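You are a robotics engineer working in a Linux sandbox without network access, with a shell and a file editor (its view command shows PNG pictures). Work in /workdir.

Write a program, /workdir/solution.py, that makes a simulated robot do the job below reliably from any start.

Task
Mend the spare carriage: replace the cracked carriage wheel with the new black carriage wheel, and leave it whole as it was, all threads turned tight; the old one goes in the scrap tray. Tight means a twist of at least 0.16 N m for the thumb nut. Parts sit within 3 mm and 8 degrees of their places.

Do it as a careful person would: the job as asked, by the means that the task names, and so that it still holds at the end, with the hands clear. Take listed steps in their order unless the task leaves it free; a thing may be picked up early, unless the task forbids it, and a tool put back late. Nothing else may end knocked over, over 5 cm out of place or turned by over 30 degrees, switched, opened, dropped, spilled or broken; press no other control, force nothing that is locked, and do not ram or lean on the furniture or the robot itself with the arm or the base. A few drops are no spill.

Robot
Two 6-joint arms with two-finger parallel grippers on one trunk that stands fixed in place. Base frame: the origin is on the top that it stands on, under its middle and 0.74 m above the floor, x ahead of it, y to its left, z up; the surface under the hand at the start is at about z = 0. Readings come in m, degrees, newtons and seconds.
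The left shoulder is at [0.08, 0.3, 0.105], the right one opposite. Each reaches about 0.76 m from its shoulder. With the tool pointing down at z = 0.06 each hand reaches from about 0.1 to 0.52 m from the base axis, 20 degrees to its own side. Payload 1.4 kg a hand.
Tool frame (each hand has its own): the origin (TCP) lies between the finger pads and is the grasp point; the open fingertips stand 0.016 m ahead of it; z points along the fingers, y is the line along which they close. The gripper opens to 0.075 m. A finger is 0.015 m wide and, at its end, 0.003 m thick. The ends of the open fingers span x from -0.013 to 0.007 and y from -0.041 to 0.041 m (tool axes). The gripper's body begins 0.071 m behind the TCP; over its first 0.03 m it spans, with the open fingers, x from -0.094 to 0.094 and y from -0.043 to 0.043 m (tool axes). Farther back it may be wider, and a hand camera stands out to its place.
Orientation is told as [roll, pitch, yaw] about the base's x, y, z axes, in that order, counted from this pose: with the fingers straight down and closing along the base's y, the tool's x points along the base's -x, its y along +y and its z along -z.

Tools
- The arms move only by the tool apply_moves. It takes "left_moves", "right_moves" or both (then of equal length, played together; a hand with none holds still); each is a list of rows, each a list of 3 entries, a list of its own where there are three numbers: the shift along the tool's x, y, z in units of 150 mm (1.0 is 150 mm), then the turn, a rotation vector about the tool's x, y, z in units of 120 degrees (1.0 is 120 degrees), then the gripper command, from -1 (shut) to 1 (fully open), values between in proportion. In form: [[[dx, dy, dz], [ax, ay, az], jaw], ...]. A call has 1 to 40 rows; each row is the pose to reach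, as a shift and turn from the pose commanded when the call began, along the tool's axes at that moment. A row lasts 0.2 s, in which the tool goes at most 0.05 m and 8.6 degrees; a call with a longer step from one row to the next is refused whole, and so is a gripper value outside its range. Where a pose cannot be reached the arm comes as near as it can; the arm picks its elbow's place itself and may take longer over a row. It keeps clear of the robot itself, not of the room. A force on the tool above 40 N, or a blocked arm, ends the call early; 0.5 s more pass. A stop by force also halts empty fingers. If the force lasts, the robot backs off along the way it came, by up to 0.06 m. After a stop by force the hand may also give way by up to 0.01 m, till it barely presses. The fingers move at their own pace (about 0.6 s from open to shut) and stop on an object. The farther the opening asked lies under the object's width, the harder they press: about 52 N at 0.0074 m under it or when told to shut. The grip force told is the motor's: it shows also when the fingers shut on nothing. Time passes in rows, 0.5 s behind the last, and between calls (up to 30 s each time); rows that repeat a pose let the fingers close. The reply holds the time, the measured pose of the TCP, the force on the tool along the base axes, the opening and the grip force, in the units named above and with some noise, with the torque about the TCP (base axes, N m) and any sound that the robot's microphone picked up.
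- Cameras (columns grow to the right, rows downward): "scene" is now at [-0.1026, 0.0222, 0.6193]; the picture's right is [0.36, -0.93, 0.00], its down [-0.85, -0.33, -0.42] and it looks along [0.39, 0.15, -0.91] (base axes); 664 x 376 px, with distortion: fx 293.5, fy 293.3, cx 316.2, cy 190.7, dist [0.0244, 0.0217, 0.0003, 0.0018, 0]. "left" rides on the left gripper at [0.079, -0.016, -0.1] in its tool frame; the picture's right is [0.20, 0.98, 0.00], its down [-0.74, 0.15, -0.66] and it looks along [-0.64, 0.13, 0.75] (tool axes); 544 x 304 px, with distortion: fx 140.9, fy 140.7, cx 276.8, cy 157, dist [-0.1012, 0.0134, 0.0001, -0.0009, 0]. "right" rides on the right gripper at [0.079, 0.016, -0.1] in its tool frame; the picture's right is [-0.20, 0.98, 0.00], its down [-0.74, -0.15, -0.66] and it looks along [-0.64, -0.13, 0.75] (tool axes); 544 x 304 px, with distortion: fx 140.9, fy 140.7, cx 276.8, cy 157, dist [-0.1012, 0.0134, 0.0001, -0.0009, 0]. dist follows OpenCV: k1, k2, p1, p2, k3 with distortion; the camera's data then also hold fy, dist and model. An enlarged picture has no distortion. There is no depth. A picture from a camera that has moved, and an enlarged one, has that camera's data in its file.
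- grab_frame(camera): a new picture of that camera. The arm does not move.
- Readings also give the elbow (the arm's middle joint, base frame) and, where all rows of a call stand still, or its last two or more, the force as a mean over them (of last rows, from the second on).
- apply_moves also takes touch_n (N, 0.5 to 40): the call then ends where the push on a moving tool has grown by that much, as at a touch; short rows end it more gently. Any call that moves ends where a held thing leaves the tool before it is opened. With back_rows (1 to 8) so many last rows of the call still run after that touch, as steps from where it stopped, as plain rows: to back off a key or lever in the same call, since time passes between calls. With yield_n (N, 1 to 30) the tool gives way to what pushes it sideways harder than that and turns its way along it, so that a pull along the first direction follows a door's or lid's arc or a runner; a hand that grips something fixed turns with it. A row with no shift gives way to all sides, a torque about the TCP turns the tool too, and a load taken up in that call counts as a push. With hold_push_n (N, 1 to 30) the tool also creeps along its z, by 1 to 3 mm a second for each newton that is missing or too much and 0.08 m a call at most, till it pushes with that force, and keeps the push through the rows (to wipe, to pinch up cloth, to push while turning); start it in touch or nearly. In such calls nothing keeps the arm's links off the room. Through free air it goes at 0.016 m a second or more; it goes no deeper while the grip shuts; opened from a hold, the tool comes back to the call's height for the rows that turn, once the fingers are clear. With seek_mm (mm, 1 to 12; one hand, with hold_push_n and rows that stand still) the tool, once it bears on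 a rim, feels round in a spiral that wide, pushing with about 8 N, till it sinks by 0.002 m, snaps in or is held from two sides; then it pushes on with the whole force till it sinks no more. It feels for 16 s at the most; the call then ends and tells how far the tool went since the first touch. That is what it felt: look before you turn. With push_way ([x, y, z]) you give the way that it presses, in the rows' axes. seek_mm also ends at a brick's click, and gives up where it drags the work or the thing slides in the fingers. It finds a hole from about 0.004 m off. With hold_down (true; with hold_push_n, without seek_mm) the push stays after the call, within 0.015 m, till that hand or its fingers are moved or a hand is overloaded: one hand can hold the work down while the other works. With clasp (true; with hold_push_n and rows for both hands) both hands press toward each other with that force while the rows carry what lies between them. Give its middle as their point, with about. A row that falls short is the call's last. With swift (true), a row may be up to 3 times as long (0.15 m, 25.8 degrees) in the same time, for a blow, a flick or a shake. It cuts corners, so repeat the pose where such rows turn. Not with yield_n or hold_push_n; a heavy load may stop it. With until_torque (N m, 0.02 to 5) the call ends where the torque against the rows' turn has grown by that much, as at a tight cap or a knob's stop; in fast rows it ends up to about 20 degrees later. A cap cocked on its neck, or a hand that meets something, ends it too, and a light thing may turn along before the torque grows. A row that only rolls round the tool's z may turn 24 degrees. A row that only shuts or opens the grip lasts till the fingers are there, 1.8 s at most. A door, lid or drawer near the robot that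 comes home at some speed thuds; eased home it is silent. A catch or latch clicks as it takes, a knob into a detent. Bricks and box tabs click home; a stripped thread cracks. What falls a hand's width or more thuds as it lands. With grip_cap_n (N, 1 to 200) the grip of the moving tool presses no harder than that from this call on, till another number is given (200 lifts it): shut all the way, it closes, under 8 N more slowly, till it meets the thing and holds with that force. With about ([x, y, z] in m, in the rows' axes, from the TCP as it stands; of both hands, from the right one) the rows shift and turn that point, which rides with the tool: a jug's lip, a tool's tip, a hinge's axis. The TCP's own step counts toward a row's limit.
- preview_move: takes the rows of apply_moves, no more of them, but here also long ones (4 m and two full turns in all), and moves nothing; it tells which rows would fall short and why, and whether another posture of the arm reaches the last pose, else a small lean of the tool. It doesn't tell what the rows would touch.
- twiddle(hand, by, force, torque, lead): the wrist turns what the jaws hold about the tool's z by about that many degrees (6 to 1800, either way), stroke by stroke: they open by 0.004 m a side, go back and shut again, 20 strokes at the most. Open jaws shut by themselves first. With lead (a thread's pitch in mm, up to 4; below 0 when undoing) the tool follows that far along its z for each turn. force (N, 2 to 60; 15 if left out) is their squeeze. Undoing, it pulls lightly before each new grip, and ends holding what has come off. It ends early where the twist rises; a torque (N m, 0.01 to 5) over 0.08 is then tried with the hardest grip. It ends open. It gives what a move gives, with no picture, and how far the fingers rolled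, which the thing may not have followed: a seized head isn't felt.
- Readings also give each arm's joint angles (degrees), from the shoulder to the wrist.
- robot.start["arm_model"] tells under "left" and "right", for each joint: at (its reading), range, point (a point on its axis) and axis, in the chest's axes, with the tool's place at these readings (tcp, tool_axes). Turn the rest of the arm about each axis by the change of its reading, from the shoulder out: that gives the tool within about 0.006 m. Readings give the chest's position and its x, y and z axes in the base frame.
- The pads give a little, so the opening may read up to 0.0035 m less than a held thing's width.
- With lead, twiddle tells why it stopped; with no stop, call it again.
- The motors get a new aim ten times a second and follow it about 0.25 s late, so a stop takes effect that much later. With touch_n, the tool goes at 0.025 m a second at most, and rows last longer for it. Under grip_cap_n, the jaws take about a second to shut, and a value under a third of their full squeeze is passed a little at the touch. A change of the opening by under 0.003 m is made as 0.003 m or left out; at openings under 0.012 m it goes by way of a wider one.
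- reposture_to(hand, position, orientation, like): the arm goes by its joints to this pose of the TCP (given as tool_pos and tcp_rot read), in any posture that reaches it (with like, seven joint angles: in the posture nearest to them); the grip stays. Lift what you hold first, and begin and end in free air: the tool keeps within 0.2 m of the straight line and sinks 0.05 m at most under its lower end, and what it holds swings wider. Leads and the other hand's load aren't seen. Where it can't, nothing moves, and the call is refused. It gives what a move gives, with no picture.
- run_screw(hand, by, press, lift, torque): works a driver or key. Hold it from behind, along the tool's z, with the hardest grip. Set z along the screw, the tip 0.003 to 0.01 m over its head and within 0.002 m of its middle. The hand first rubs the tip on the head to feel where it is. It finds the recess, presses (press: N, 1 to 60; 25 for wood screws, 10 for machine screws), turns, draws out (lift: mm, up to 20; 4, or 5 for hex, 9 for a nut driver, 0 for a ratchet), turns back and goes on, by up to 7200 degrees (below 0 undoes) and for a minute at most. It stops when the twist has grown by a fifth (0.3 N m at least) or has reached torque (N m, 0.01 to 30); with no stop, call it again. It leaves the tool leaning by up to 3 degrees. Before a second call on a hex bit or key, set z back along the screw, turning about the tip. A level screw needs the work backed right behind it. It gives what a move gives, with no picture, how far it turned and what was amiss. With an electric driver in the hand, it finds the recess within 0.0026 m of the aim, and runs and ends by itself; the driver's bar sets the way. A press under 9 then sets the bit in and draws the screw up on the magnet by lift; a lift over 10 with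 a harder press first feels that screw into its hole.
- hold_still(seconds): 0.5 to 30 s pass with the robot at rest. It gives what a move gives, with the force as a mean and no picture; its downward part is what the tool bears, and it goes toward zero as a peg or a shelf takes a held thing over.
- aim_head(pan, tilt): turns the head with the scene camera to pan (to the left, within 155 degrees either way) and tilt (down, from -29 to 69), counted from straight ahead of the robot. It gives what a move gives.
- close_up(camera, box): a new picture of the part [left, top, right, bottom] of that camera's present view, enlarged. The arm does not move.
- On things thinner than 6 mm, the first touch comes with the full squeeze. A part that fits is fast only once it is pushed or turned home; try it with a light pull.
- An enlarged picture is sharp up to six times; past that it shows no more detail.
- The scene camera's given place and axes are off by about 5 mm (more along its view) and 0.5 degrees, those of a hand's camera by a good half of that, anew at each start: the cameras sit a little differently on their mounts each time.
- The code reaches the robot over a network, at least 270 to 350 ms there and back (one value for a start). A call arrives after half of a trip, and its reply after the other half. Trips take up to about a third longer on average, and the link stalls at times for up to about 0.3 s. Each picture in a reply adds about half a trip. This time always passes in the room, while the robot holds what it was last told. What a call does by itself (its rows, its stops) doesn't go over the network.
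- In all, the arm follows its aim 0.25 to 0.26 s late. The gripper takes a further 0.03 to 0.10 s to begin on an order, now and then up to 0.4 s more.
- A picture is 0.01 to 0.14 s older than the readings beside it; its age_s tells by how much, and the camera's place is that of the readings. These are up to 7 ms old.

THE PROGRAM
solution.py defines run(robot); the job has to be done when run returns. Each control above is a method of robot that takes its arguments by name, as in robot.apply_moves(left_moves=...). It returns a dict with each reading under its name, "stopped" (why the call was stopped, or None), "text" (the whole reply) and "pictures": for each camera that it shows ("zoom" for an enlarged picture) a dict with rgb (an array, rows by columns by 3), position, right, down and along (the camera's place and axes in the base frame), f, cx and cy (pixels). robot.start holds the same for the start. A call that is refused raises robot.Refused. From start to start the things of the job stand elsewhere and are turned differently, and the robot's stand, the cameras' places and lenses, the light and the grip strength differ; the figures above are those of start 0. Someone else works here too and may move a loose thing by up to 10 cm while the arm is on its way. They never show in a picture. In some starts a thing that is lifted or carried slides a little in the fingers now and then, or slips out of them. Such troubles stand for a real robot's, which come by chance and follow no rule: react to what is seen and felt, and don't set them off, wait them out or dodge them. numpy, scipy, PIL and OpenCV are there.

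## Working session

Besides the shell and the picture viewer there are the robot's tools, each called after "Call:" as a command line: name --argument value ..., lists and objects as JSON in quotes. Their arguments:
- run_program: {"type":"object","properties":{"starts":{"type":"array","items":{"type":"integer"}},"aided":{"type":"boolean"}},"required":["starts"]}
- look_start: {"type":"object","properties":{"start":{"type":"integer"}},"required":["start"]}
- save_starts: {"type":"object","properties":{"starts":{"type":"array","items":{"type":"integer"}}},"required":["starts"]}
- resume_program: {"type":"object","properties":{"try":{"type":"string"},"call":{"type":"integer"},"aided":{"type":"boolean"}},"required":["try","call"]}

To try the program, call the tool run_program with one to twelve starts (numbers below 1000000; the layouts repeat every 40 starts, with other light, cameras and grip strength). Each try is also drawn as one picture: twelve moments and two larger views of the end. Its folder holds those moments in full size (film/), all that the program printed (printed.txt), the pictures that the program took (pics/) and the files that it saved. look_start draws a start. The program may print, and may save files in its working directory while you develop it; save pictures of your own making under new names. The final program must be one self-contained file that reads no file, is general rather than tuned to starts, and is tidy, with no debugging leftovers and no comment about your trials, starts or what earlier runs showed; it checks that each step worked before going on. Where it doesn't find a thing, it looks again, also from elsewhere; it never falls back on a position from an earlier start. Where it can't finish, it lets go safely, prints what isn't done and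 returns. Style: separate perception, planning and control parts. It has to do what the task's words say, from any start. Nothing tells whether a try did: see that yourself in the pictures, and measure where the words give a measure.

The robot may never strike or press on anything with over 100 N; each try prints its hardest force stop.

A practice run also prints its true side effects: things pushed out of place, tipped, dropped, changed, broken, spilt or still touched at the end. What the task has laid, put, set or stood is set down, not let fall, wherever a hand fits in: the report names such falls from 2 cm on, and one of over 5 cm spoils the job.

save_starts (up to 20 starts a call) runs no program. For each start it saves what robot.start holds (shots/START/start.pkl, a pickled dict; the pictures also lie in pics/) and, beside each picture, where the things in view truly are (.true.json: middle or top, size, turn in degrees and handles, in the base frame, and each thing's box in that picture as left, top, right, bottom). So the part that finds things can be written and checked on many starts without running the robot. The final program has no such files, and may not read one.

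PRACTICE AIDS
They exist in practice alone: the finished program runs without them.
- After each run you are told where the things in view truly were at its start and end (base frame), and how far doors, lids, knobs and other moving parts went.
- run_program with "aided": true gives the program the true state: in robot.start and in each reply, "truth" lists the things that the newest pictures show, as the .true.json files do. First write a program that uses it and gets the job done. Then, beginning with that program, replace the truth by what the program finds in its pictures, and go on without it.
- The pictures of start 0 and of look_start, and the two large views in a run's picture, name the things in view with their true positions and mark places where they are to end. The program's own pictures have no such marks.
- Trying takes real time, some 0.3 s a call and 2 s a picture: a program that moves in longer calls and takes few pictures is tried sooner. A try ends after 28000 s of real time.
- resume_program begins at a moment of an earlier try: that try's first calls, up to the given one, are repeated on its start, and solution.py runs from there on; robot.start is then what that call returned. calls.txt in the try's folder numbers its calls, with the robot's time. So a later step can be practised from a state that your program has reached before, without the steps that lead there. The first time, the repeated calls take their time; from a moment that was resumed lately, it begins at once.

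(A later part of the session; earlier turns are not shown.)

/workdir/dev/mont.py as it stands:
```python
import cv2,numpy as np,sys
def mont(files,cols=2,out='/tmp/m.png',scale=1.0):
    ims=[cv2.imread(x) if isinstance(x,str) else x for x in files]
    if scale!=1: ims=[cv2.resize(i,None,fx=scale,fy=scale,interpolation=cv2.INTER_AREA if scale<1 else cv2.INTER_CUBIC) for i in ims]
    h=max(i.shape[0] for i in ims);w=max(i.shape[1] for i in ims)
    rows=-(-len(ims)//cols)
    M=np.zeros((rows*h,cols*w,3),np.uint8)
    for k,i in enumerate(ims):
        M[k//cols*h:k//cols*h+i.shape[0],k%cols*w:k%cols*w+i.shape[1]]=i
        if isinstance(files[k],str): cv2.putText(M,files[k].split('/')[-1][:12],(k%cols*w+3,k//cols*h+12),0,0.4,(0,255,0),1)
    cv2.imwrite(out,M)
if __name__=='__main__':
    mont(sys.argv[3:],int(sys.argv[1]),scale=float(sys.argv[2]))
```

View /workdir/runs/024_start302/film.png

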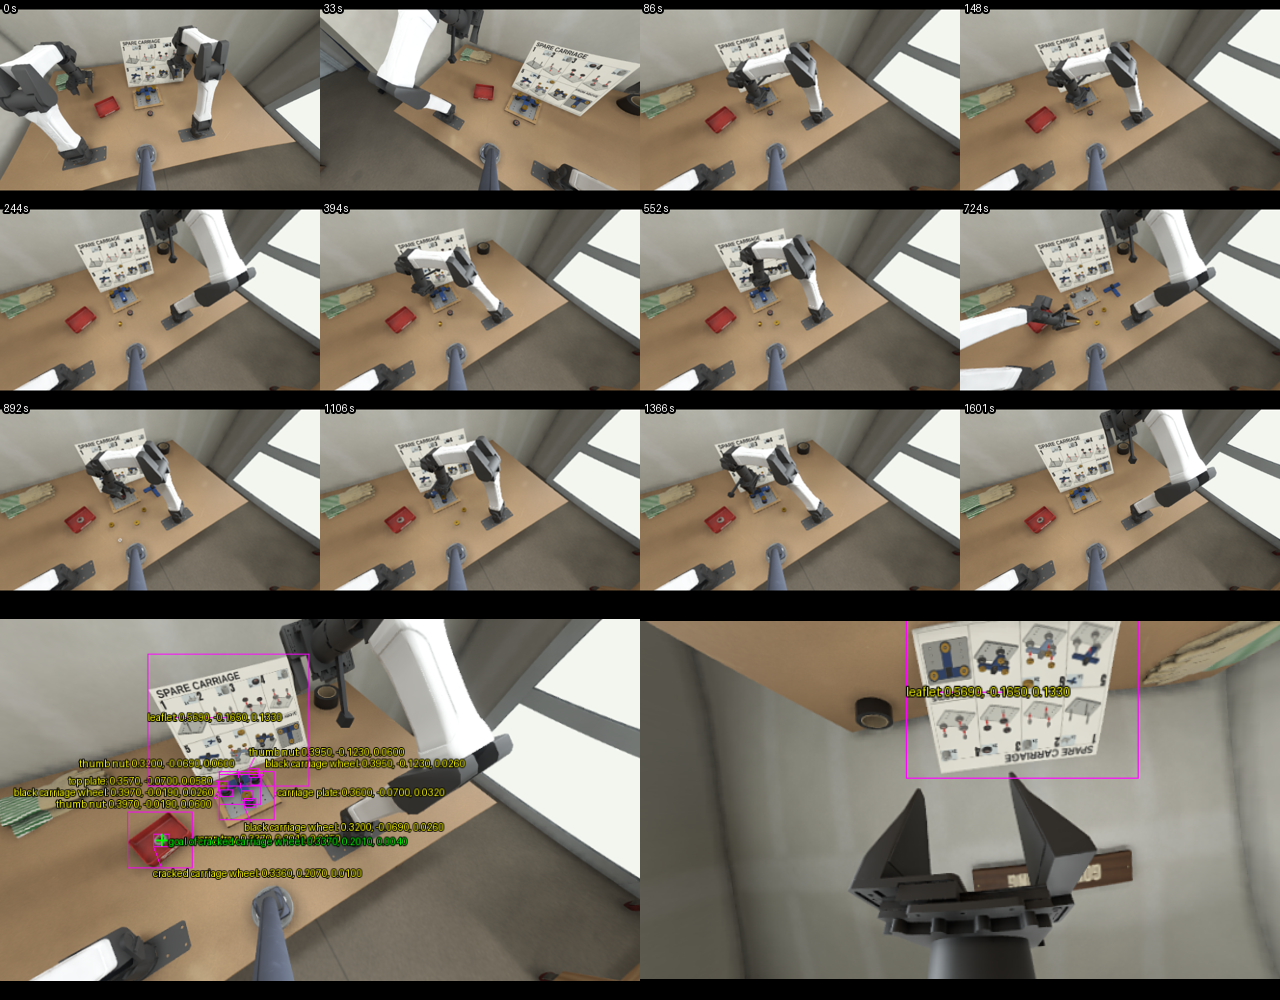

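```bash
cd /workdir; awk '$1>=70 && $1<=205' runs/024_start302/log.txt | sed 's/  */ /g' | cut -c1-190 | grep -v "fit carriage 0.[89]\|turned True\|swung"
```

```text
 71 150.7 height 84.2 read 83.6
 71 150.7 pulled True tool [319.0 -69.9 85.0 h-49 t0.1] F [-1.1, -1.1, -3.6] T 0.04 o 28.7
 72 153.5 > set_down right [190.0 10.0 0.0 h67 t0.0] table
 72 153.5 > travel right [189.9 10.0 63.6 h-113 t0.2]
 73 158.4 !! STOP apply_moves stopped in row 17 (right hand): the held thing left the tool; the commanded pose is now the measured one
 73 158.4 !! TROUBLE stopped in row 17 (right hand): the held thing left the tool; the commanded pose is now the measured one
 73 158.4 > recover right
 75 160.8 > recover left
 75 160.8 > remove thumb nut(lost 7.5)
 75 160.8 > rest right
 75 160.8 > travel right [319.7 -299.4 349.4 h-177 t49.7] 0.075
 78 169.1 > look_for left thumb nut(lost 7.5) 0.06 [191.6 6.2 112.0 h114 t10.0]
 78 169.1 > travel left [191.6 6.2 112.0 h114 t10.0] 0.075
 81 174.5 fit thumbnutX 0.69 43 q0.69 d [ 0.3 -0.4 -0.4] [ 1. 0.8 -4.9] sd [1. 2.1 3.4] [2.3 2.3 8.9]
 82 174.5 fit thumbnutX 0.45 28 q0.45 d [-0.2 -1.2 -0.8] [-3.1 1. 1.7] sd [1.6 1. 2.2] [4.3 6.9 8.4]
 83 174.5 fit thumbnutX 0.53 33 q0.53 d [ 1.1 -2.3 -1.8] [-0.2 2.9 2.8] sd [3. 0.9 1.7] [4.7 7.5 2.1]
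 84 174.5 fit thumbnutX 0.61 57 q0.61 d [-0.1 -1.3 -1.1] [0.5 3.3 3.3] sd [2.5 2.7 3. ] [1. 5. 5.3]
 85 174.5 fit thumbnutX 0.83 78 q0.83 d [ 0.6 -0.7 -0.6] [ 0.3 -0.8 -0.4] sd [0.3 0.6 1. ] [ 0.8 0.8 19.8]
 85 174.5 seek thumb nut [190.7 8.3 43.8] 0.06 -> (array([188.6, -10.9, 6. ]), [0.0, 0.01, -1.0]) TRUTH []
 85 174.5 looked thumb nut(astray 7.5) [188.6 -10.9 13.0 h-178 t0.6]
 85 174.5 > rest left
 85 174.5 > travel left [319.9 295.6 350.0 h179 t50.0] 0.075
 86 186.2 > take right thumb nut(astray 7.5) T(cost 33.0 lean 150 end [187.5 3.9 18.6 h-113 t70.0])
 86 186.2 > close_in right thumb nut(astray 7.5) [-6.5 0.0 -2.3 h0 t30.0] [188.6 -10.9 13.0 h-60 t0.6]
 86 186.2 > travel right [185.3 -5.3 55.3 h-60 t29.5] 0.047
 88 192.5 fit thumbnutX 0.13 11 q0.13 d [-1.2 -9.7 0.3] [-0.2 1.1 -0. ] sd [0.3 0.4 4.3] [4.3 1.5 0. ]
 88 192.5 follow False [188.6 -10.9 6. ] [0.0, 0.01, -1.0]
 88 192.5 !! TROUBLE the thumb nut is not where it was
 88 192.5 > recover right
 88 192.5 > recover left
 88 192.5 > remove thumb nut(lost 7.5)
 88 192.5 > rest left
 88 192.5 > look_for right thumb nut(lost 7.5) 0.06 [187.7 -8.8 112.0 h-69 t10.0]
 88 192.5 > travel right [187.7 -8.8 112.0 h-69 t10.0] 0.075
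 91 196.1 fit thumbnutX 0.68 42 q0.68 d [ 0.3 -0.2 0.5] [-0.9 -1.4 0.6] sd [0.4 1.2 1.7] [ 1.2 1.6 18.1]
 92 196.1 fit thumbnutX 0.48 30 q0.48 d [ 0.1 -0.2 -1.4] [-3.9 -1.9 3.6] sd [1.6 1.8 3.1] [2.7 4.8 5.3]
 93 196.1 fit thumbnutX 0.30 27 q0.30 d [-1.2 0.8 -2. ] [-1.7 2.2 0.1] sd [1.9 1.2 1.9] [1. 8.3 1. ]
 94 196.1 fit thumbnutX 0.43 40 q0.43 d [-0.3 0.8 -0.7] [-0.7 0.3 1.2] sd [1.9 1.7 1. ] [4.4 7.5 8.7]
 95 196.1 fit thumbnutX 0.70 66 q0.70 d [-0.1 0.2 0.6] [0.1 0.8 1.8] sd [0.3 0.8 2.1] [ 0.7 0.9 17. ]
 95 196.1 seek thumb nut [188.6 -10.9 13. ] 0.06 -> (array([182.5, -20.3, 8.2]), [0.0, 0.05, -1.0]) TRUTH []
 95 196.1 looked thumb nut(astray 7.5) [182.5 -20.7 15.2 h178 t3.0]
 95 196.1 > rest left
 95 196.1 > take right thumb nut(astray 7.5) T(cost 33.0 lean 150 end [187.5 3.9 18.6 h-113 t70.0])
 95 196.1 > close_in right thumb nut(astray 7.5) [-6.5 0.0 -2.3 h0 t30.0] [182.5 -20.7 15.2 h-153 t3.0]
 95 196.1 > travel right [188.3 -17.8 57.6 h-151 t28.6] 0.047
 97 207.6 fit thumbnutX 0.58 52 q0.58 d [ 2.2 -3.9 -4.9] [ 2.3 3.9 -0. ] sd [0.2 0.1 1.2] [1.4 1.4 0. ]
 97 207.6 follow True [179.7 -24.7 12.9] [-0.07, 0.01, -1.0]
 99 209.3 fit thumbnutX 0.47 42 q0.47 d [-0.3 -0.7 -0.2] [0.7 0.7 0. ] sd [0.2 0.1 1.1] [1.3 1.4 0. ]
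 99 209.3 follow False [179.7 -24.7 12.9] [-0.07, 0.01, -1.0]
 100 214.1 settled [-0.3 0.6 0.6] [ 0.2 -0.1 0.2] sag [-0. 0. -0.1 0.1 0. 0. ]
 102 215.8 fit thumbnut 0.53 37 d [1. 0.9 0.9] [ 0.1 0.5 -0. ] sd [0.1 0.1 1.1] [0.9 1.5 0. ]
 103 215.8 fit thumbnut 0.53 38 d [1. 0.9 0.8] [0. 0.5 0. ] sd [0.1 0.2 1.3] [1.2 1.8 0. ]
 104 218.5 !! TEXT right hand out of reach, approached as far as the arm can: row 4 (row 4: joint 4 at its end (1 is at the shoulder); short by 0.007 m and 1.0 degrees)
 104 218.5 > set_down right [187.5 3.9 18.6 h-113 t70.0] table
 104 218.5 > travel right [187.2 3.3 70.6 h-113 t40.2]
 104 218.5 > rise right 0.02625 0.003
 108 226.1 fit thumbnut 0.69 46 d [1. 1. 0.2] [ 0.2 -2.6 0. ] sd [0.1 0.1 0.8] [0.9 1.4 0. ]
 108 226.1 hold [-7.5 -1.0 -2.9 h-0 t32.5] part [-175.8 74.9 61.6 h-114 t71.8] o 26.9 F [1.7, 3.1, 1.0]
 110 231.4 settled [-2.2 -5. -4.1] [-1.2 0.4 -0.1] sag [-0.1 0. -0.2 -0.1 -0. -0. ]
 113 235.7 released [189.8 9.5 23.7 h-113 t71.4] tool [190.0 8.4 29.0 h-113 t38.6] F [-0.3, -0.8, 2.7] T -0.07 o 46.9
 113 235.7 > rise right 0.02
 114 237.4 > rest right
 114 237.4 > travel right [319.7 -299.4 349.4 h-177 t49.7] 0.075
 115 243.7 > look_for left thumb nut(lost 7.5) 0.06 [197.6 30.1 110.8 h70 t20.0]
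 115 243.7 > travel left [197.6 30.1 110.8 h70 t20.0] 0.075
 118 249.0 fit thumbnutX 0.34 21 q0.34 d [0.7 0.5 0.9] [ 1. -1.6 3.3] sd [0.7 1.7 2.4] [ 1.6 1.8 16.3]
 119 249.0 fit thumbnutX 0.45 27 q0.45 d [0.6 0.4 0.8] [ 0.7 -0.5 -0.3] sd [1.4 1. 1.7] [3.7 5.4 6. ]
 120 249.0 fit thumbnutX 0.76 47 q0.76 d [ 0.3 -0.7 -0.5] [ 0.4 -0.1 -0.4] sd [2.2 1.3 0.9] [4.9 8.4 0.8]
 121 249.0 fit thumbnutX 0.34 31 q0.34 d [-0.1 -0.9 -0.1] [-0.4 1.3 0.4] sd [1.2 2.2 1.2] [7.5 4.4 8.8]
 122 249.0 fit thumbnutX 0.44 40 q0.44 d [1.3 1.8 1.8] [ 1. -3.2 -3.7] sd [1. 2.1 1.6] [ 1. 0.9 13.8]
 122 249.0 seek thumb nut [192.3 15.7 0. ] 0.06 -> (array([199.4, 27.3, 12.1]), [-0.43, -0.9, -0.02]) TRUTH []
 122 249.0 looked thumb nut(astray 7.5) [202.4 33.6 12.2 h-174 t88.9]
 122 249.0 > rest left
 122 249.0 > travel left [319.9 295.6 350.0 h179 t50.0] 0.075
 123 260.5 > take right thumb nut(astray 7.5) T(cost 11.0 lean -50 end [270.1 -391.2 1.3 h-83 t10.0])
 123 260.5 > close_in right thumb nut(astray 7.5) [10.0 0.0 17.4 h180 t50.0] [202.4 33.6 12.2 h-115 t88.9]
 123 260.5 > travel right [194.9 17.8 61.9 h-115 t41.1] 0.047
 125 266.8 fit thumbnutX 0.39 24 q0.39 d [0.3 0.7 1.1] [ 1.8 -13.9 -0. ] sd [0.8 0.2 0.7] [1.3 1.3 0. ]
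 125 266.8 follow False [199.4 27.3 12.1] [-0.43, -0.9, -0.02]
 125 266.8 !! TROUBLE the thumb nut is not where it was
 125 266.8 > recover right
 125 266.8 > recover left
 125 266.8 > remove thumb nut(lost 7.5)
 125 266.8 > rest right
 125 266.8 > travel right [319.7 -299.4 349.4 h-177 t49.7] 0.075
 126 273.6 > look_for left thumb nut(lost 7.5) 0.06 [211.8 16.0 110.0 h118 t0.0]
 126 273.6 > travel left [211.8 16.0 110.0 h118 t0.0] 0.075
 129 279.1 fit thumbnutX 0.18 11 q0.18 d [-0.5 -0.8 -0.3] [-1.6 2.3 -3. ] sd [2. 0.8 3.7] [ 3.9 7.1 14.7]
 130 279.1 fit thumbnutX 0.24 15 q0.24 d [ 0.7 0.6 -0.2] [ 2.5 -0.2 2.3] sd [2.1 1.8 2.6] [3.3 7.9 8. ]
 131 279.1 fit thumbnutX 0.83 50 q0.83 d [-0.1 0.3 1.8] [ 0.3 -0.2 0.3] sd [2.1 1.4 1.6] [4.9 8.4 0.5]
 132 279.1 fit thumbnutX 0.33 29 q0.33 d [ 0.1 -1.6 -0.1] [-4.6 0.3 0.8] sd [2.3 0.7 2.1] [1.1 8.7 8.7]
 133 279.1 fit thumbnutX 0.29 27 q0.29 d [ 0.9 0.2 -0.2] [ 4.1 -3.7 -0.3] sd [0.3 1. 2. ] [ 2. 1.4 19.9]
 133 279.1 seek thumb nut [202.4 33.6 12.2] 0.06 -> (array([198.6, 25.7, 16.8]), [0.43, 0.9, 0.01]) TRUTH []
 133 279.1 looked thumb nut(astray 7.5) [195.5 19.3 16.7 h41 t89.5]
 133 279.1 > rest right
 133 279.1 > take left thumb nut(astray 7.5) T(cost 9.9 lean -50 end [191.0 10.7 1.3 h37 t10.0])
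 133 279.1 > close_in left thumb nut(astray 7.5) [10.0 0.0 17.4 h180 t50.0] [195.5 19.3 16.7 h-115 t89.5]
 133 279.1 > travel left [203.0 34.9 66.8 h65 t39.5] 0.047
 135 289.0 fit thumbnutX 0.52 32 q0.52 d [ 6.3 -0.7 -5. ] [-1.9 2.2 -0. ] sd [0.6 0.2 0.6] [1.2 1.8 0. ]
 135 289.0 follow False [198.6 25.7 16.8] [0.43, 0.9, 0.01]
 135 289.0 !! TROUBLE the thumb nut is not where it was
 135 289.0 > recover right
 135 289.0 > recover left
 135 289.0 > remove thumb nut(lost 7.5)
 135 289.0 > rest right
 135 289.0 > look_for left thumb nut(lost 7.5) 0.06 [181.0 24.4 110.8 h161 t20.0]
 135 289.0 > travel left [181.0 24.4 110.8 h161 t20.0] 0.075
 138 295.0 fit thumbnutX 0.16 10 q0.16 d [-0.6 0.7 0.3] [ 0.7 -4.2 -0.3] sd [3.1 0.5 3.2] [ 3.2 2.4 20. ]
 139 295.0 fit thumbnutX 0.37 26 q0.37 d [-0. 0.6 -0.3] [ 1.4 0.7 -4.1] sd [2.7 2. 2.8] [7.6 4.7 8.8]
 140 295.0 fit thumbnutX 0.88 68 q0.88 d [ 0.3 0.3 -0.7] [0.1 0.2 0. ] sd [2.2 1.3 1.1] [4.9 8.4 0.6]
 141 295.0 fit thumbnutX 0.40 31 q0.40 d [-0.6 -0.7 0.5] [-2.4 -1.7 -0. ] sd [3. 1.7 3. ] [4.5 7.5 8.9]
 142 295.0 fit thumbnutX 0.26 25 q0.26 d [-0.8 1.4 0.1] [ 2.7 -0. -0.5] sd [2.4 0.9 2.3] [ 3.2 2.9 18.2]
 142 295.0 seek thumb nut [195.5 19.3 16.7] 0.06 -> (array([202.4, 26.3, 11.1]), [0.43, 0.9, 0.04]) TRUTH []
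 142 295.0 looked thumb nut(astray 7.5) [199.3 20.0 10.8 h115 t87.6]
 142 295.0 > rest left
 142 295.0 > travel left [319.9 295.6 350.0 h179 t50.0] 0.075
 143 306.6 > take right thumb nut(astray 7.5) T(cost 16.3 lean 80 end [148.6 -34.3 6.5 h72 t40.0])
 143 306.6 > close_in right thumb nut(astray 7.5) [-12.8 0.0 11.3 h180 t80.0] [199.3 20.0 10.8 h64 t87.6]
 143 306.6 > travel right [204.0 29.6 64.1 h-116 t7.6] 0.047
 145 312.8 fit thumbnutX 0.32 23 q0.27 d [-0.7 4.1 -8.5] [-2.4 -7.5 0. ] sd [1.9 0.3 0.3] [0.8 1.7 0. ]
 145 312.8 follow False [202.4 26.3 11.1] [0.43, 0.9, 0.04]
 145 312.8 !! TROUBLE the thumb nut is not where it was
 145 312.8 > remove thumb nut(carriage 0.0)
 145 312.8 > rest left
 145 312.8 > unscrew right thumb nut(carriage 0.0) S10/-50..130
 145 312.8 > close_in right thumb nut(carriage 0.0) [-2.1 0.0 20.8 h180 t10.0] [0.0 0.0 0.0 h-50 t0.0]
 145 312.8 > travel right [395.5 -18.5 99.8 h130 t10.0] 0.047
 150 324.6 settled [-0.4 1.2 -1. ] [ 0. 0.2 -0.1] sag [-0.1 -0.1 -0.1 -0.2 0. -0.1]
 151 324.6 fit carriage 1.00 165 d [-0.2 1. 0.1] [ 0.2 -0.2 0.1] sd [0.3 0.3 0.5] [0.5 0.4 0.2]
 152 324.6 fit thumbnut 0.97 60 d [0.1 0. 0.2] [-0.3 -0.5 -0. ] sd [0.2 0.2 0.2] [0.5 0.6 0. ]
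 152 324.6 lift 0.208 believed 0.0
 159 352.9 settled [-0.9 0.5 -1.8] [-0.1 0.2 0.3] sag [-0.1 -0.1 -0.2 -0.1 0. -0. ]
 163 360.2 fit thumbnut 0.92 57 d [-0.1 0.1 0.3] [-0.8 -0.6 -0. ] sd [0.2 0.2 0.2] [0.5 0.6 0. ]
 163 360.2 lift 2.815 believed 2.5
 173 389.6 fit thumbnut 0.95 59 d [-0.2 -0.2 0. ] [-0.1 -0.5 0. ] sd [0.2 0.2 0.2] [0.5 0.6 0. ]
 173 389.6 lift 5.089 believed 5.054
 183 417.1 fit thumbnut 0.94 58 d [-0.3 -0.4 0.2] [ 0.4 -0.5 -0. ] sd [0.2 0.3 0.2] [0.6 0.6 0. ]
 183 417.1 lift 7.445 believed 7.219
 185 425.6 fit thumbnut 1.00 45 d [ 4.5 -0.1 0.4] [ 0.1 -1.2 0. ] sd [0.5 0.2 0.4] [0.6 0.7 0. ]
 186 425.6 fit carriage 0.78 210 d [-4.7 5.2 -1.1] [ 0.7 -0.3 -2.1] sd [0.2 0.1 0.3] [0.1 0.1 0.1]
 187 425.6 fit carriage 0.76 207 d [-4.8 5.3 -1.1] [ 0.7 -0.3 -2.2] sd [0.2 0.1 0.3] [0.1 0.1 0.1]
 187 425.6 height 82.1 read 82.5
 189 428.8 fit carriage 0.74 203 d [-3.3 4.9 -1.3] [ 0.8 -0.4 -0.5] sd [0.2 0.1 0.3] [0.1 0.2 0.1]
 190 428.8 fit carriage 0.79 216 d [-3.3 4.8 -1.3] [ 0.8 -0.3 -0.5] sd [0.2 0.1 0.3] [0.1 0.2 0.1]
 190 428.8 height 89.5 read 89.9
 190 428.8 pulled True tool [398.8 -17.3 89.1 h-50 t10.8] F [-0.7, -0.8, -2.0] T 0.03 o 28.3
 191 432.0 > set_down right [190.0 10.0 0.0 h67 t0.0] table
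 191 432.0 > travel right [188.7 7.1 65.9 h-113 t9.5]
 193 436.3 fit thumbnut 0.87 39 d [ 0.4 -0.1 -0.4] [-0.2 -0.3 0. ] sd [0.5 0.2 0.5] [0.6 0.7 0. ]
 193 436.3 hold [-3.5 0.0 21.3 h180 t9.1] part [-169.4 84.8 42.1 h68 t0.5] o 28.3 F [3.0, 5.5, 1.5]
 195 441.7 settled [ 2.2 1.5 18.2] [ 1.2 -0.6 -0.1] sag [-0.1 -0.1 -0.2 -0.1 0. -0. ]
 199 455.9 !! TROUBLE something is in the way of the thumb nut
 199 455.9 > recover right
 200 456.9 > rise right 0.01562 0.003
 201 459.1 > recover left
 201 459.1 > remove thumb nut(hand 7.5)
 201 459.1 > set_down right [150.0 -70.0 0.0 h69 t0.0] table
 201 459.1 > travel right [148.7 -73.2 66.3 h-111 t9.1]
 203 461.7 fit thumbnut 0.98 40 d [-0.5 -0.1 2.1] [-0.1 1.5 0. ] sd [0.5 0.2 0.4] [0.6 0.6 0. ]
 203 461.7 hold [-3.5 0.1 19.1 h180 t10.6] part [-211.7 3.0 46.9 h68 t1.4] o 26.9 F [2.9, 3.6, 0.4]
 205 467.1 settled [ 0.5 -1.5 -1.6] [-0.3 -0.1 -0.2] sag [-0.1 -0.2 -0.3 -0.1 -0. -0.1]
```

```bash
cd /workdir; awk '$1>=285 && $1<=345' runs/024_start302/log.txt | sed 's/  */ /g' | cut -c1-190 | grep -v "fit carriage 0.[89]\|turned True\|swung"; cat src/dd_eye.py
```

```text
 287 656.2 released [308.0 -290.2 -0.5 h2 t0.6] tool [339.1 -287.8 25.7 h-178 t14.3] F [-0.3, 0.4, 2.8] T 0.03 o 36.4
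 287 656.2 > rise right 0.02
 289 658.1 fit topplate 0.98 150 d [ 0.7 0.2 -0.8] [-0.7 -0.1 0.2] sd [0.2 0.1 0.4] [0.2 0.5 0.2]
 289 658.1 > remove thumb nut(lost 7.5)
 289 658.1 > rest right
 289 658.1 > travel right [317.2 -299.8 346.3 h-177 t48.8] 0.075
 289 658.1 > rise right 0.01255 0.005
 291 664.7 > look_for left thumb nut(lost 7.5) 0.06 [198.6 17.7 112.0 h71 t10.0]
 291 664.7 > travel left [198.6 17.7 112.0 h71 t10.0] 0.075
 294 670.0 fit thumbnutX 0.23 14 q0.23 d [ 0.2 -0.6 0.3] [-2.7 -1.5 -0.7] sd [0.5 1.4 2.5] [ 3.6 3. 19. ]
 295 670.0 fit thumbnutX 0.50 30 q0.50 d [ 0.3 -0.3 -0. ] [-0.1 -0.3 -0.6] sd [1.7 1.1 1.8] [4.6 7.7 8.7]
 296 670.0 fit thumbnutX 0.95 57 q0.95 d [ 0.2 -0.1 0.5] [ 0. -0. -0.] sd [2.2 1.4 1. ] [4.9 8.4 0.6]
 297 670.0 fit thumbnutX 0.36 34 q0.36 d [ 0.4 -1.4 -3. ] [ 0.3 -0.5 -0.3] sd [2. 1.1 1.9] [4.3 7.3 8.1]
 298 670.0 fit thumbnutX 0.24 23 q0.24 d [ 0.2 -0.4 0.2] [-1. -1.5 0.3] sd [0.3 1. 1.5] [ 1.5 1.4 19.8]
 298 670.0 seek thumb nut [199.3 20. 10.8] 0.06 -> (array([198.7, 25.2, 13.8]), [0.45, 0.89, 0.02]) TRUTH []
 298 670.0 looked thumb nut(astray 7.5) [195.5 18.9 13.7 h67 t88.7]
 298 670.0 > rest right
 298 670.0 > take left thumb nut(astray 7.5) T(cost 16.7 lean -50 end [150.8 70.9 1.3 h46 t10.0])
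 298 670.0 > close_in left thumb nut(astray 7.5) [10.0 0.0 17.4 h180 t50.0] [195.5 18.9 13.7 h-117 t88.7]
 298 670.0 > travel left [203.2 34.3 64.0 h63 t38.7] 0.047
 300 678.5 fit thumbnutX 0.53 33 q0.50 d [ 3.6 -0.1 -3.1] [-0.8 0.9 0. ] sd [0.5 0.2 0.5] [1.3 1.9 0. ]
 300 678.5 follow False [198.7 25.2 13.8] [0.45, 0.89, 0.02]
 300 678.5 !! TROUBLE the thumb nut is not where it was
 300 678.5 > recover right
 300 678.5 > recover left
 300 678.5 > remove thumb nut(lost 7.5)
 300 678.5 > rest right
 300 678.5 > look_for left thumb nut(lost 7.5) 0.06 [188.9 32.8 110.8 h116 t20.0]
 300 678.5 > travel left [188.9 32.8 110.8 h116 t20.0] 0.075
 303 682.9 fit thumbnutX 0.16 10 q0.16 d [-0. 0.5 0.7] [ 0.3 -3. -2.1] sd [1. 1.9 2.9] [ 4.1 3.6 16.9]
 304 682.9 fit thumbnutX 0.38 18 q0.34 d [ 0.1 -0.7 0.2] [-1.9 -1. 0.3] sd [1.8 2.5 3.7] [4.4 7.7 8.9]
 305 682.9 fit thumbnutX 0.89 63 q0.89 d [0.3 0.6 0.8] [-2.1 -4.2 -0.2] sd [0.8 0.7 1.4] [2.3 4.3 0.6]
 306 682.9 fit thumbnutX 0.44 41 q0.44 d [ 0.8 -0.1 1. ] [-2.2 -3.6 -0.2] sd [1.6 2.8 2.9] [7.6 4.6 8.8]
 307 682.9 fit thumbnutX 0.24 22 q0.24 d [-1. 1.6 0.1] [ 3.6 1.9 -0.2] sd [2.3 3.5 2.7] [ 1.7 2.3 20. ]
 307 682.9 seek thumb nut [195.5 18.9 13.7] 0.06 -> (array([199.6, 26.3, 12.6]), [0.45, 0.89, 0.03]) TRUTH []
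 307 682.9 looked thumb nut(astray 7.5) [196.4 20.0 12.4 h23 t88.5]
 307 682.9 > rest right
 307 682.9 > take left thumb nut(astray 7.5) T(cost 19.4 lean 50 end [228.8 69.9 1.3 h5 t10.0])
 307 682.9 > close_in left thumb nut(astray 7.5) [-10.0 0.0 17.4 h180 t50.0] [196.4 20.0 12.4 h63 t88.5]
 307 682.9 > travel left [204.1 35.3 62.8 h-117 t38.5] 0.047
 309 695.1 fit thumbnutX 0.82 49 q0.82 d [ 1.9 0. -7.8] [-0.9 1.7 -0. ] sd [1.1 0.2 0.2] [0.4 0.8 0. ]
 309 695.1 follow True [196. 19.4 10.3] [0.44, 0.9, -0.0]
 311 697.4 fit thumbnutX 0.83 50 q0.83 d [-0. 1.2 -1.5] [ 0.1 0.1 -0. ] sd [0.9 0.2 0.2] [0.4 0.7 0. ]
 311 697.4 follow True [194.3 18.5 10.2] [0.44, 0.9, -0.01]
 312 702.1 settled [-5.5 -0.5 0.8] [0.2 0.5 0. ] sag [-0.2 0.2 -0.2 0. 0. -0.2]
 313 702.1 fit thumbnutX 0.83 48 q0.83 d [-0.4 -3.2 -0.1] [ 0.1 -0.1 -0. ] sd [0.7 0.2 0.2] [0.3 0.6 0. ]
 313 702.1 follow True [197.1 17. 10.8] [0.44, 0.9, -0.0]
 314 706.6 settled [-2.1 1.1 1.2] [0.1 0.4 0.2] sag [-0.2 0.4 -0.3 -0.1 0.1 -0.3]
 315 706.6 fit thumbnutX 0.86 51 q0.86 d [ 1.4 0.5 -0.2] [-0.2 1. 0. ] sd [0.8 0.2 0.2] [0.3 0.7 0. ]
 315 706.6 follow True [196.5 17.1 9.2] [0.44, 0.9, -0.02]
 316 710.7 settled [-0.5 -0.4 3. ] [-0.2 0.5 0.4] sag [-0.2 0.6 -0.3 -0.2 0.2 -0.5]
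 317 710.7 fit thumbnutX 0.85 50 q0.85 d [ 0.6 0.6 -1.1] [ 0.2 0.2 -0. ] sd [0.8 0.2 0.2] [0.3 0.7 0. ]
 317 710.7 follow True [195.6 16.4 8.7] [0.44, 0.9, -0.02]
 318 714.9 settled [ 0.5 -0.1 3.3] [0.2 0.6 0.7] sag [-0.2 0.8 -0.3 -0.4 0.2 -0.7]
 319 714.9 fit thumbnutX 0.83 49 q0.83 d [-2.6 -0.6 0.4] [ 0.2 -1.1 -0. ] sd [0.7 0.2 0.2] [0.3 0.6 0. ]
 319 714.9 follow True [196.3 16.5 11.4] [0.44, 0.9, -0.01]
 320 719.1 settled [-2.7 -0.5 -0.4] [-0.4 0.4 -0.1] sag [-0.3 0.8 -0.5 -0.2 0.4 -0.8]
 322 720.3 fit thumbnut 0.82 32 d [1. 0.1 0.1] [ 0.1 0.7 -0. ] sd [1.5 0.3 0.3] [0.4 1.1 0. ]
 323 723.5 > set_down left [228.8 69.9 1.3 h5 t10.0] table
 323 723.5 > travel left [220.9 69.1 63.2 h-175 t40.2]
 325 728.7 fit thumbnut 0.87 34 d [ 1. 0.2 -0.2] [0.1 0.6 0. ] sd [1.2 0.2 0.3] [0.4 0.9 0. ]
 325 728.7 hold [-11.9 -0.2 15.3 h-180 t50.8] part [-139.7 143.3 42.9 h6 t11.7] o 26.9 F [-0.3, -0.2, 1.5]
 327 734.0 settled [-4. 0.5 -2.5] [ 1. 1.2 -0.4] sag [-0.4 0.6 -0.2 -0.4 0.6 -0.9]
 330 738.5 released [227.3 70.8 -0.8 h5 t10.5] tool [219.0 67.9 15.8 h-176 t40.5] F [-2.3, 2.5, 2.5] T 0.09 o 46.9
 330 738.5 > rise left 0.02
 332 740.3 fit thumbnut 0.90 54 d [-1.6 -0.1 -0.5] [ 2.1 0.5 -0. ] sd [0.6 0.1 0.2] [0.4 0.4 0. ]
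 332 740.3 > remove thumb nut(table 7.5)
 332 740.3 > remove thumb nut(table 7.5)
 332 740.3 > remove spacer(carriage 0.0)
 332 740.3 > rest left
 332 740.3 > travel left [321.3 294.9 351.9 h-178 t51.0] 0.075
 332 740.3 > rise left 0.01947 0.005
 334 748.8 > take right spacer(carriage 0.0) T(cost 0.9 lean 0 end [110.0 50.0 0.0 h82 t0.0])
 334 748.8 > close_in right spacer(carriage 0.0) [0.0 0.0 18.5 h180 t0.0] [322.0 -72.6 32.0 h41 t0.0]
 334 748.8 > travel right [322.0 -72.6 97.5 h-139 t0.0] 0.033
 339 761.1 settled [0.9 1. 1.4] [ 0.3 -0.4 -0.2] sag [-0.1 0. -0.2 -0. -0. -0.1]
 341 762.4 fit spacer 1.00 24 d [ 1.5 -0.1 0.3] [-0.1 0.1 -0. ] sd [0.7 0.2 1.3] [0.8 2.6 0. ]
 342 762.4 height 52.7 read 51.5
 344 764.9 height 58.2 read 57.7
 344 764.9 pulled True tool [323.2 -71.9 58.2 h-139 t0.4] F [0.9, 0.2, -1.5] T 0.01 o 14.7
 345 769.0 > set_down right [110.0 50.0 0.0 h82 t0.0] table
 345 769.0 > travel right [109.9 50.2 64.6 h-98 t0.8]


# ======================================================================
# Perception: the hand camera
# ======================================================================

class Eye:
    """Measures things with an arm's hand camera, and from them where the tool truly is."""

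    GOOD = 0.6

    def __init__(self, bench, arm):
        self.bench, self.arm, self.knows_carriage = bench, arm, False

    def view(self, model, reach):
        """A close-up of a model and what lies within 'reach' of it, and that reach in pixels."""
        arm = self.arm
        hull = np.vstack([moved(at, piece.hull) for piece, at in placed(model, inverse(arm.camera))])
        angle = reach / np.linalg.norm(hull.mean(0))
        picture = arm.close_up(hull, max(10.0, angle * arm.wide.focal))
        return picture, min(round(angle * picture.focal), 90)

    def cover(self, in_front):
        """The hand and other things that hide the view, in the camera's frame."""
        arm = self.arm
        return placed(make_hand(arm.opening), inverse(arm.mount)) + placed(in_front, inverse(arm.camera))

    def fit(self, model, pose, doubt, reach, turns=(0.0,), in_front=()):
        """Fit a model that is expected within 'reach' of a pose."""
        picture, pixels = self.view(placed(model, pose), reach)
        return Fit(picture, model, inverse(self.arm.camera) @ pose, doubt, self.cover(in_front)).solve(pixels, turns)

    def fit_carriage(self, load=(), unsure=None):
        """The fit of the carriage; 'load' is a model of what the hand holds."""
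        bench, searches = self.bench, [(0.0, (0.0,)), (10 * MM, (0.0,)), (35 * MM, (-8.0, -4.0, 0.0, 4.0, 8.0))]
        for reach, turns in searches if self.knows_carriage else searches[2:]:
            fit = self.fit(bench.carriage_model(unsure), bench.carriage, spread(0.02, 6.0), reach, turns,
                           [*load, *bench.strays()])
            if fit.share > (self.GOOD if reach else 0.8) and fit.count > 40:
                return fit
        raise Trouble("the hand camera does not show the carriage")

    def carriage(self, load=(), unsure=None):
        """Measure the carriage, which can shift a little in its nest."""
        fit = self.fit_carriage(load, unsure)
        self.arm.learn_pose(fit, self.bench.carriage, spread((0.5 * MM, 0.5 * MM, 0.0), (0.0, 0.0, 0.7)))
        pose, self.knows_carriage = self.arm.camera @ fit.pose, True
        self.bench.carriage = upright(moved(pose, TOP_PLATE_SEAT * UP) * (1, 1, 0), heading(pose))

    def carriage_under(self, pose):
        """Measure the carriage if it is under a pose; False if it is not, or does not show."""
        if self.bench.over_nest([pose[:3, 3]]):
            with contextlib.suppress(Trouble):
                self.carriage()
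                return True
        return False

    def height_over_carriage(self, part):
        """How high the tool is over the carriage's plate while it pulls on a part."""
        return inverse(self.arm.mount @ self.fit_carriage(unsure=part).pose)[2, 3]

    def posts_over(self, kind, pose):
        """The ends of the posts that stand out of a part."""
        model = placed(kind.model, inverse(self.bench.carriage) @ pose)
        tops = [(post, height_round(model, post)) for post in POSTS]
        return [entry for post, top in tops if 0.0 < top < POST_TOP
                for entry in placed(make_post(POST_TOP - top), self.bench.carriage @ shift(*post, top))]

    def part(self, kind, pose, doubt, reach, edges):
        """The pose of a part that is expected near a pose, or None unless over so many of its edge samples are met."""
        fit = self.fit(kind.model, pose, doubt, reach, in_front=self.posts_over(kind, pose))
        return self.arm.camera @ fit.pose if fit.share > self.GOOD and fit.count > edges else None

    def lift_of(self, part):
        """How far a part stands over its seat; None if it is not seen on its post."""
        self.carriage(unsure=part)
        seat = self.bench.pose_of(part)
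        doubt = spread((0.4 * MM, 0.4 * MM, 4 * MM), (2.0, 2.0, 0.01 if part.kind.round else 1.0))
        pose = self.part(part.kind, seat, doubt, 5 * MM, 24)
        if pose is None or np.linalg.norm((pose - seat)[:2, 3]) > 2.5 * MM or tilt(pose) > 10.0:
            return None
        return pose[2, 3] - part.seat[2, 3]

    def hold_on(self, kind, hold):
        """A held part's pose in the tool's frame; it can slide along the pads and pivot between them."""
        square = rotations(np.cross(hold[:3, 1], (0.0, np.sign(hold[1, 1]), 0.0)))
        hold = frame(square @ hold[:3, :3], moved(hold, kind.point) * (1, 0, 1)) @ frame(pos=np.negative(kind.point))
        for doubt, reach in ((spread((3 * MM, 0.7 * MM, 3 * MM), (1.0, 3.0, 0.01 if kind.round else 1.5)), 4 * MM),
                             (spread((6 * MM, 1 * MM, 6 * MM), (2.0, 12.0, 0.01 if kind.round else 3.0)), 10 * MM)):
            pose = self.part(kind, self.arm.tool @ hold, doubt, reach, 12)
            if pose is not None:
                return inverse(self.arm.tool) @ pose
        return hold

    def locate(self, part, load=(), near=False):
        """Measure a part that stands on the table or in the tray; False if it is not seen standing there."""
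        kind, arm = part.kind, self.arm
        doubt = spread((0.015, 0.015, 0.004), (1.5, 1.5, 0.01 if kind.round else 6.0))
        turns = (0.0,) if kind.round or near else (-6.0, 0.0, 6.0)
        fit = self.fit(kind.model, part.pose, doubt, 8 * MM if near else 30 * MM, turns, load)
        if fit.share <= self.GOOD or fit.count <= 15:
            return near and self.locate(part, load)
        if kind is NUT_KIND and turned_over(fit).support() > 1.2 * fit.support():
            return False
        arm.learn_pose(fit, part.pose, spread((0.03, 0.03, 4 * MM if kind is TRAY_KIND else 0.5 * MM), (0.2, 0.2, 90.0)))
        pose, eye = arm.camera @ fit.pose, arm.camera[:3, 3]
        part.pose = upright(on_level(eye, pose[:3, 3] - eye, part.pose[2, 3]), heading(pose))
        return True

    def follow(self, part):
        """Measure a part that lies astray; False if it is not seen there."""
        kind, middle = part.kind, moved(part.pose, part.kind.height / 2 * UP)
        self.carriage_under(part.pose)
        fit = self.fit(kind.loose, part.pose, spread(5 * MM, (6.0, 6.0, 0.01 if kind.round else 4.0)), 10 * MM,
                       in_front=self.bench.things_over(middle[2] + 4 * MM, without=part))
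        seen = fit.share > self.GOOD - 0.05 and fit.count > 15
        part.pose = self.arm.camera @ fit.pose if seen else part.pose
        return seen

    def sees_on_post(self, part):
        """Whether a lost part is on its post after all; it is noted so if it is."""
        part.place = "carriage"
        try:
            lift = self.lift_of(part)
        except Trouble:
            lift = None
        if lift is None or not -3 * MM < lift < (NUT_TRAVEL if part.kind is NUT_KIND else 0.0) + 3 * MM:
            part.place = "lost"
        elif part.kind is NUT_KIND and abs(lift - part.lift) > 2 * MM:
            part.lift = float(np.clip(lift, 0.0, NUT_TRAVEL))
        return part.place == "carriage"

    def ways_found(self, kind, spot, reach, doubt):
        """For each tilt in which a kind may lie, its best fits wherever there is something to lie on."""
        bench, camera, tries = self.bench, self.arm.camera, collections.defaultdict(list)
        levels = kind.levels if bench.over_nest([spot], reach) else kind.levels[:1]
        solids = Boxes([(piece, at) for piece, at in bench.things() if np.ptp(piece.hull, axis=0)[:2].max() > 10 * MM])
        picture, _ = self.view([entry for z in levels for entry in placed(kind.model, shift(*spot[:2], z))], 0.8 * reach)
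        steps = np.arange(-reach, reach, 3.0 * camera[2, 3] / picture.focal)
        grid = np.stack(np.meshgrid(steps, steps, 0.0), -1).reshape(-1, 3)
        for z in levels:
            borne = solids.clearance(grid + (*spot[:2], z)) < (6 * MM if kind.round else 0.04)
            shifts, in_front = grid[borne | (z == 0.0)], bench.things_like(kind) + bench.things_over(z + 10 * MM)
            for way in kind.ways_to_lie() if len(shifts) else ():
                fit = Fit(picture, placed(kind.loose, way), inverse(camera) @ shift(*spot[:2], z), doubt, self.cover(in_front))
                tries[round(tilt(way))] += [(*found, in_front) for found in fit.slide(shifts)]
        for found in tries.values():
            found = sorted(found, key=lambda item: -item[0])[:36 // len(tries)]
            found = sorted(((fit.solve(), in_front) for _, fit, in_front in found), key=lambda item: -item[0].quality())
            yield from found[:max(1, 4 // len(tries))]

    def seek(self, kind, spot, reach):
        """The pose of a part that lies anyhow, on anything, within 'reach' of a spot; or None."""
        camera, doubt = self.arm.camera, spread((0.01, 0.01, 4 * MM), (10.0, 10.0, 20.0))
        fits = [self.fit(fit.model, camera @ fit.pose, doubt, 0.0, in_front=in_front)
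                for fit, in_front in self.ways_found(kind, spot, reach, doubt)]
        if max(map(Fit.quality, fits)) <= self.GOOD:
            return None
        if kind is NUT_KIND:
            fits += [turned_over(fit) for fit in fits]
        best = max((fit for fit in fits if fit.quality() > self.GOOD - 0.1), key=Fit.support)
        return camera @ best.pose @ best.model[0][1]


def turned_over(fit):
    """From the fit of a nut, that of one that lies the other way up."""
    twin = fit.at(fit.pose)
    twin.model = placed(NUT_KIND.loose, fit.model[0][1] @ shift(z=2 * NUT_KIND.point[2]) @ spin("y", 180))
    return twin.solve()
```

```bash
cd /workdir; d=runs/024_start302; python3 dev/mont.py 3 0.8 $d/f0085_* $d/f0088_* $d/f0095_* $d/f0097_* $d/f0099_* $d/f0120_* $d/f0125_* $d/f0135_* $d/f0145_* $d/f0300_* $d/f0309_* $d/f0317_*; grep -n "scraptray\|set_down.*tray\|cracked" $d/log.txt | cut -c1-170 | sed 's/  */ /g' | head -30
```

```text
15: 25 35.4 carriage [360.9 -71.6 0.0 h-0 t0.0] cracked [-40. 0.] tray [337.6 195.0 0.0 h110 t0.0] wheel [236.8 -67.9 0.0 h-0 t0.0]
440: 355 787.3 > scrap cracked wheel(carriage 0.0)
444: 357 797.3 > take left cracked wheel(carriage 0.0) T(cost 0.5 lean 10 end [337.6 195.0 4.0 h-21 t0.0])
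445: 357 797.3 > close_in left cracked wheel(carriage 0.0) [-2.2 0.0 18.3 h180 t10.0] [321.5 -73.0 20.0 h-55 t0.0]
454: 368 819.5 fit crackedwheel 0.97 60 d [1.1 0.2 0.3] [ 0.1 -0.2 0. ] sd [0.3 0.1 0.3] [0.4 0.4 0. ]
460: 372 827.1 > set_down left [337.6 195.0 4.0 h-21 t0.0] tray
462: 374 831.1 fit crackedwheel 0.97 74 d [-0.2 0.1 0.2] [-0.1 -0.1 -0. ] sd [0.4 0.1 0.3] [0.4 0.4 0. ]
464: 375 831.1 fit scraptray 0.87 69 d [-0.1 -7.3 -6.9] [1.2 1.4 0.1] sd [0.3 0.4 0.6] [1. 0.9 0.3]
468: 383 844.0 fit crackedwheel 1.00 92 d [ 0.9 3.4 -1.4] [ 0.3 0.2 -0. ] sd [0.3 0.1 0.3] [0.4 0.3 0. ]
```

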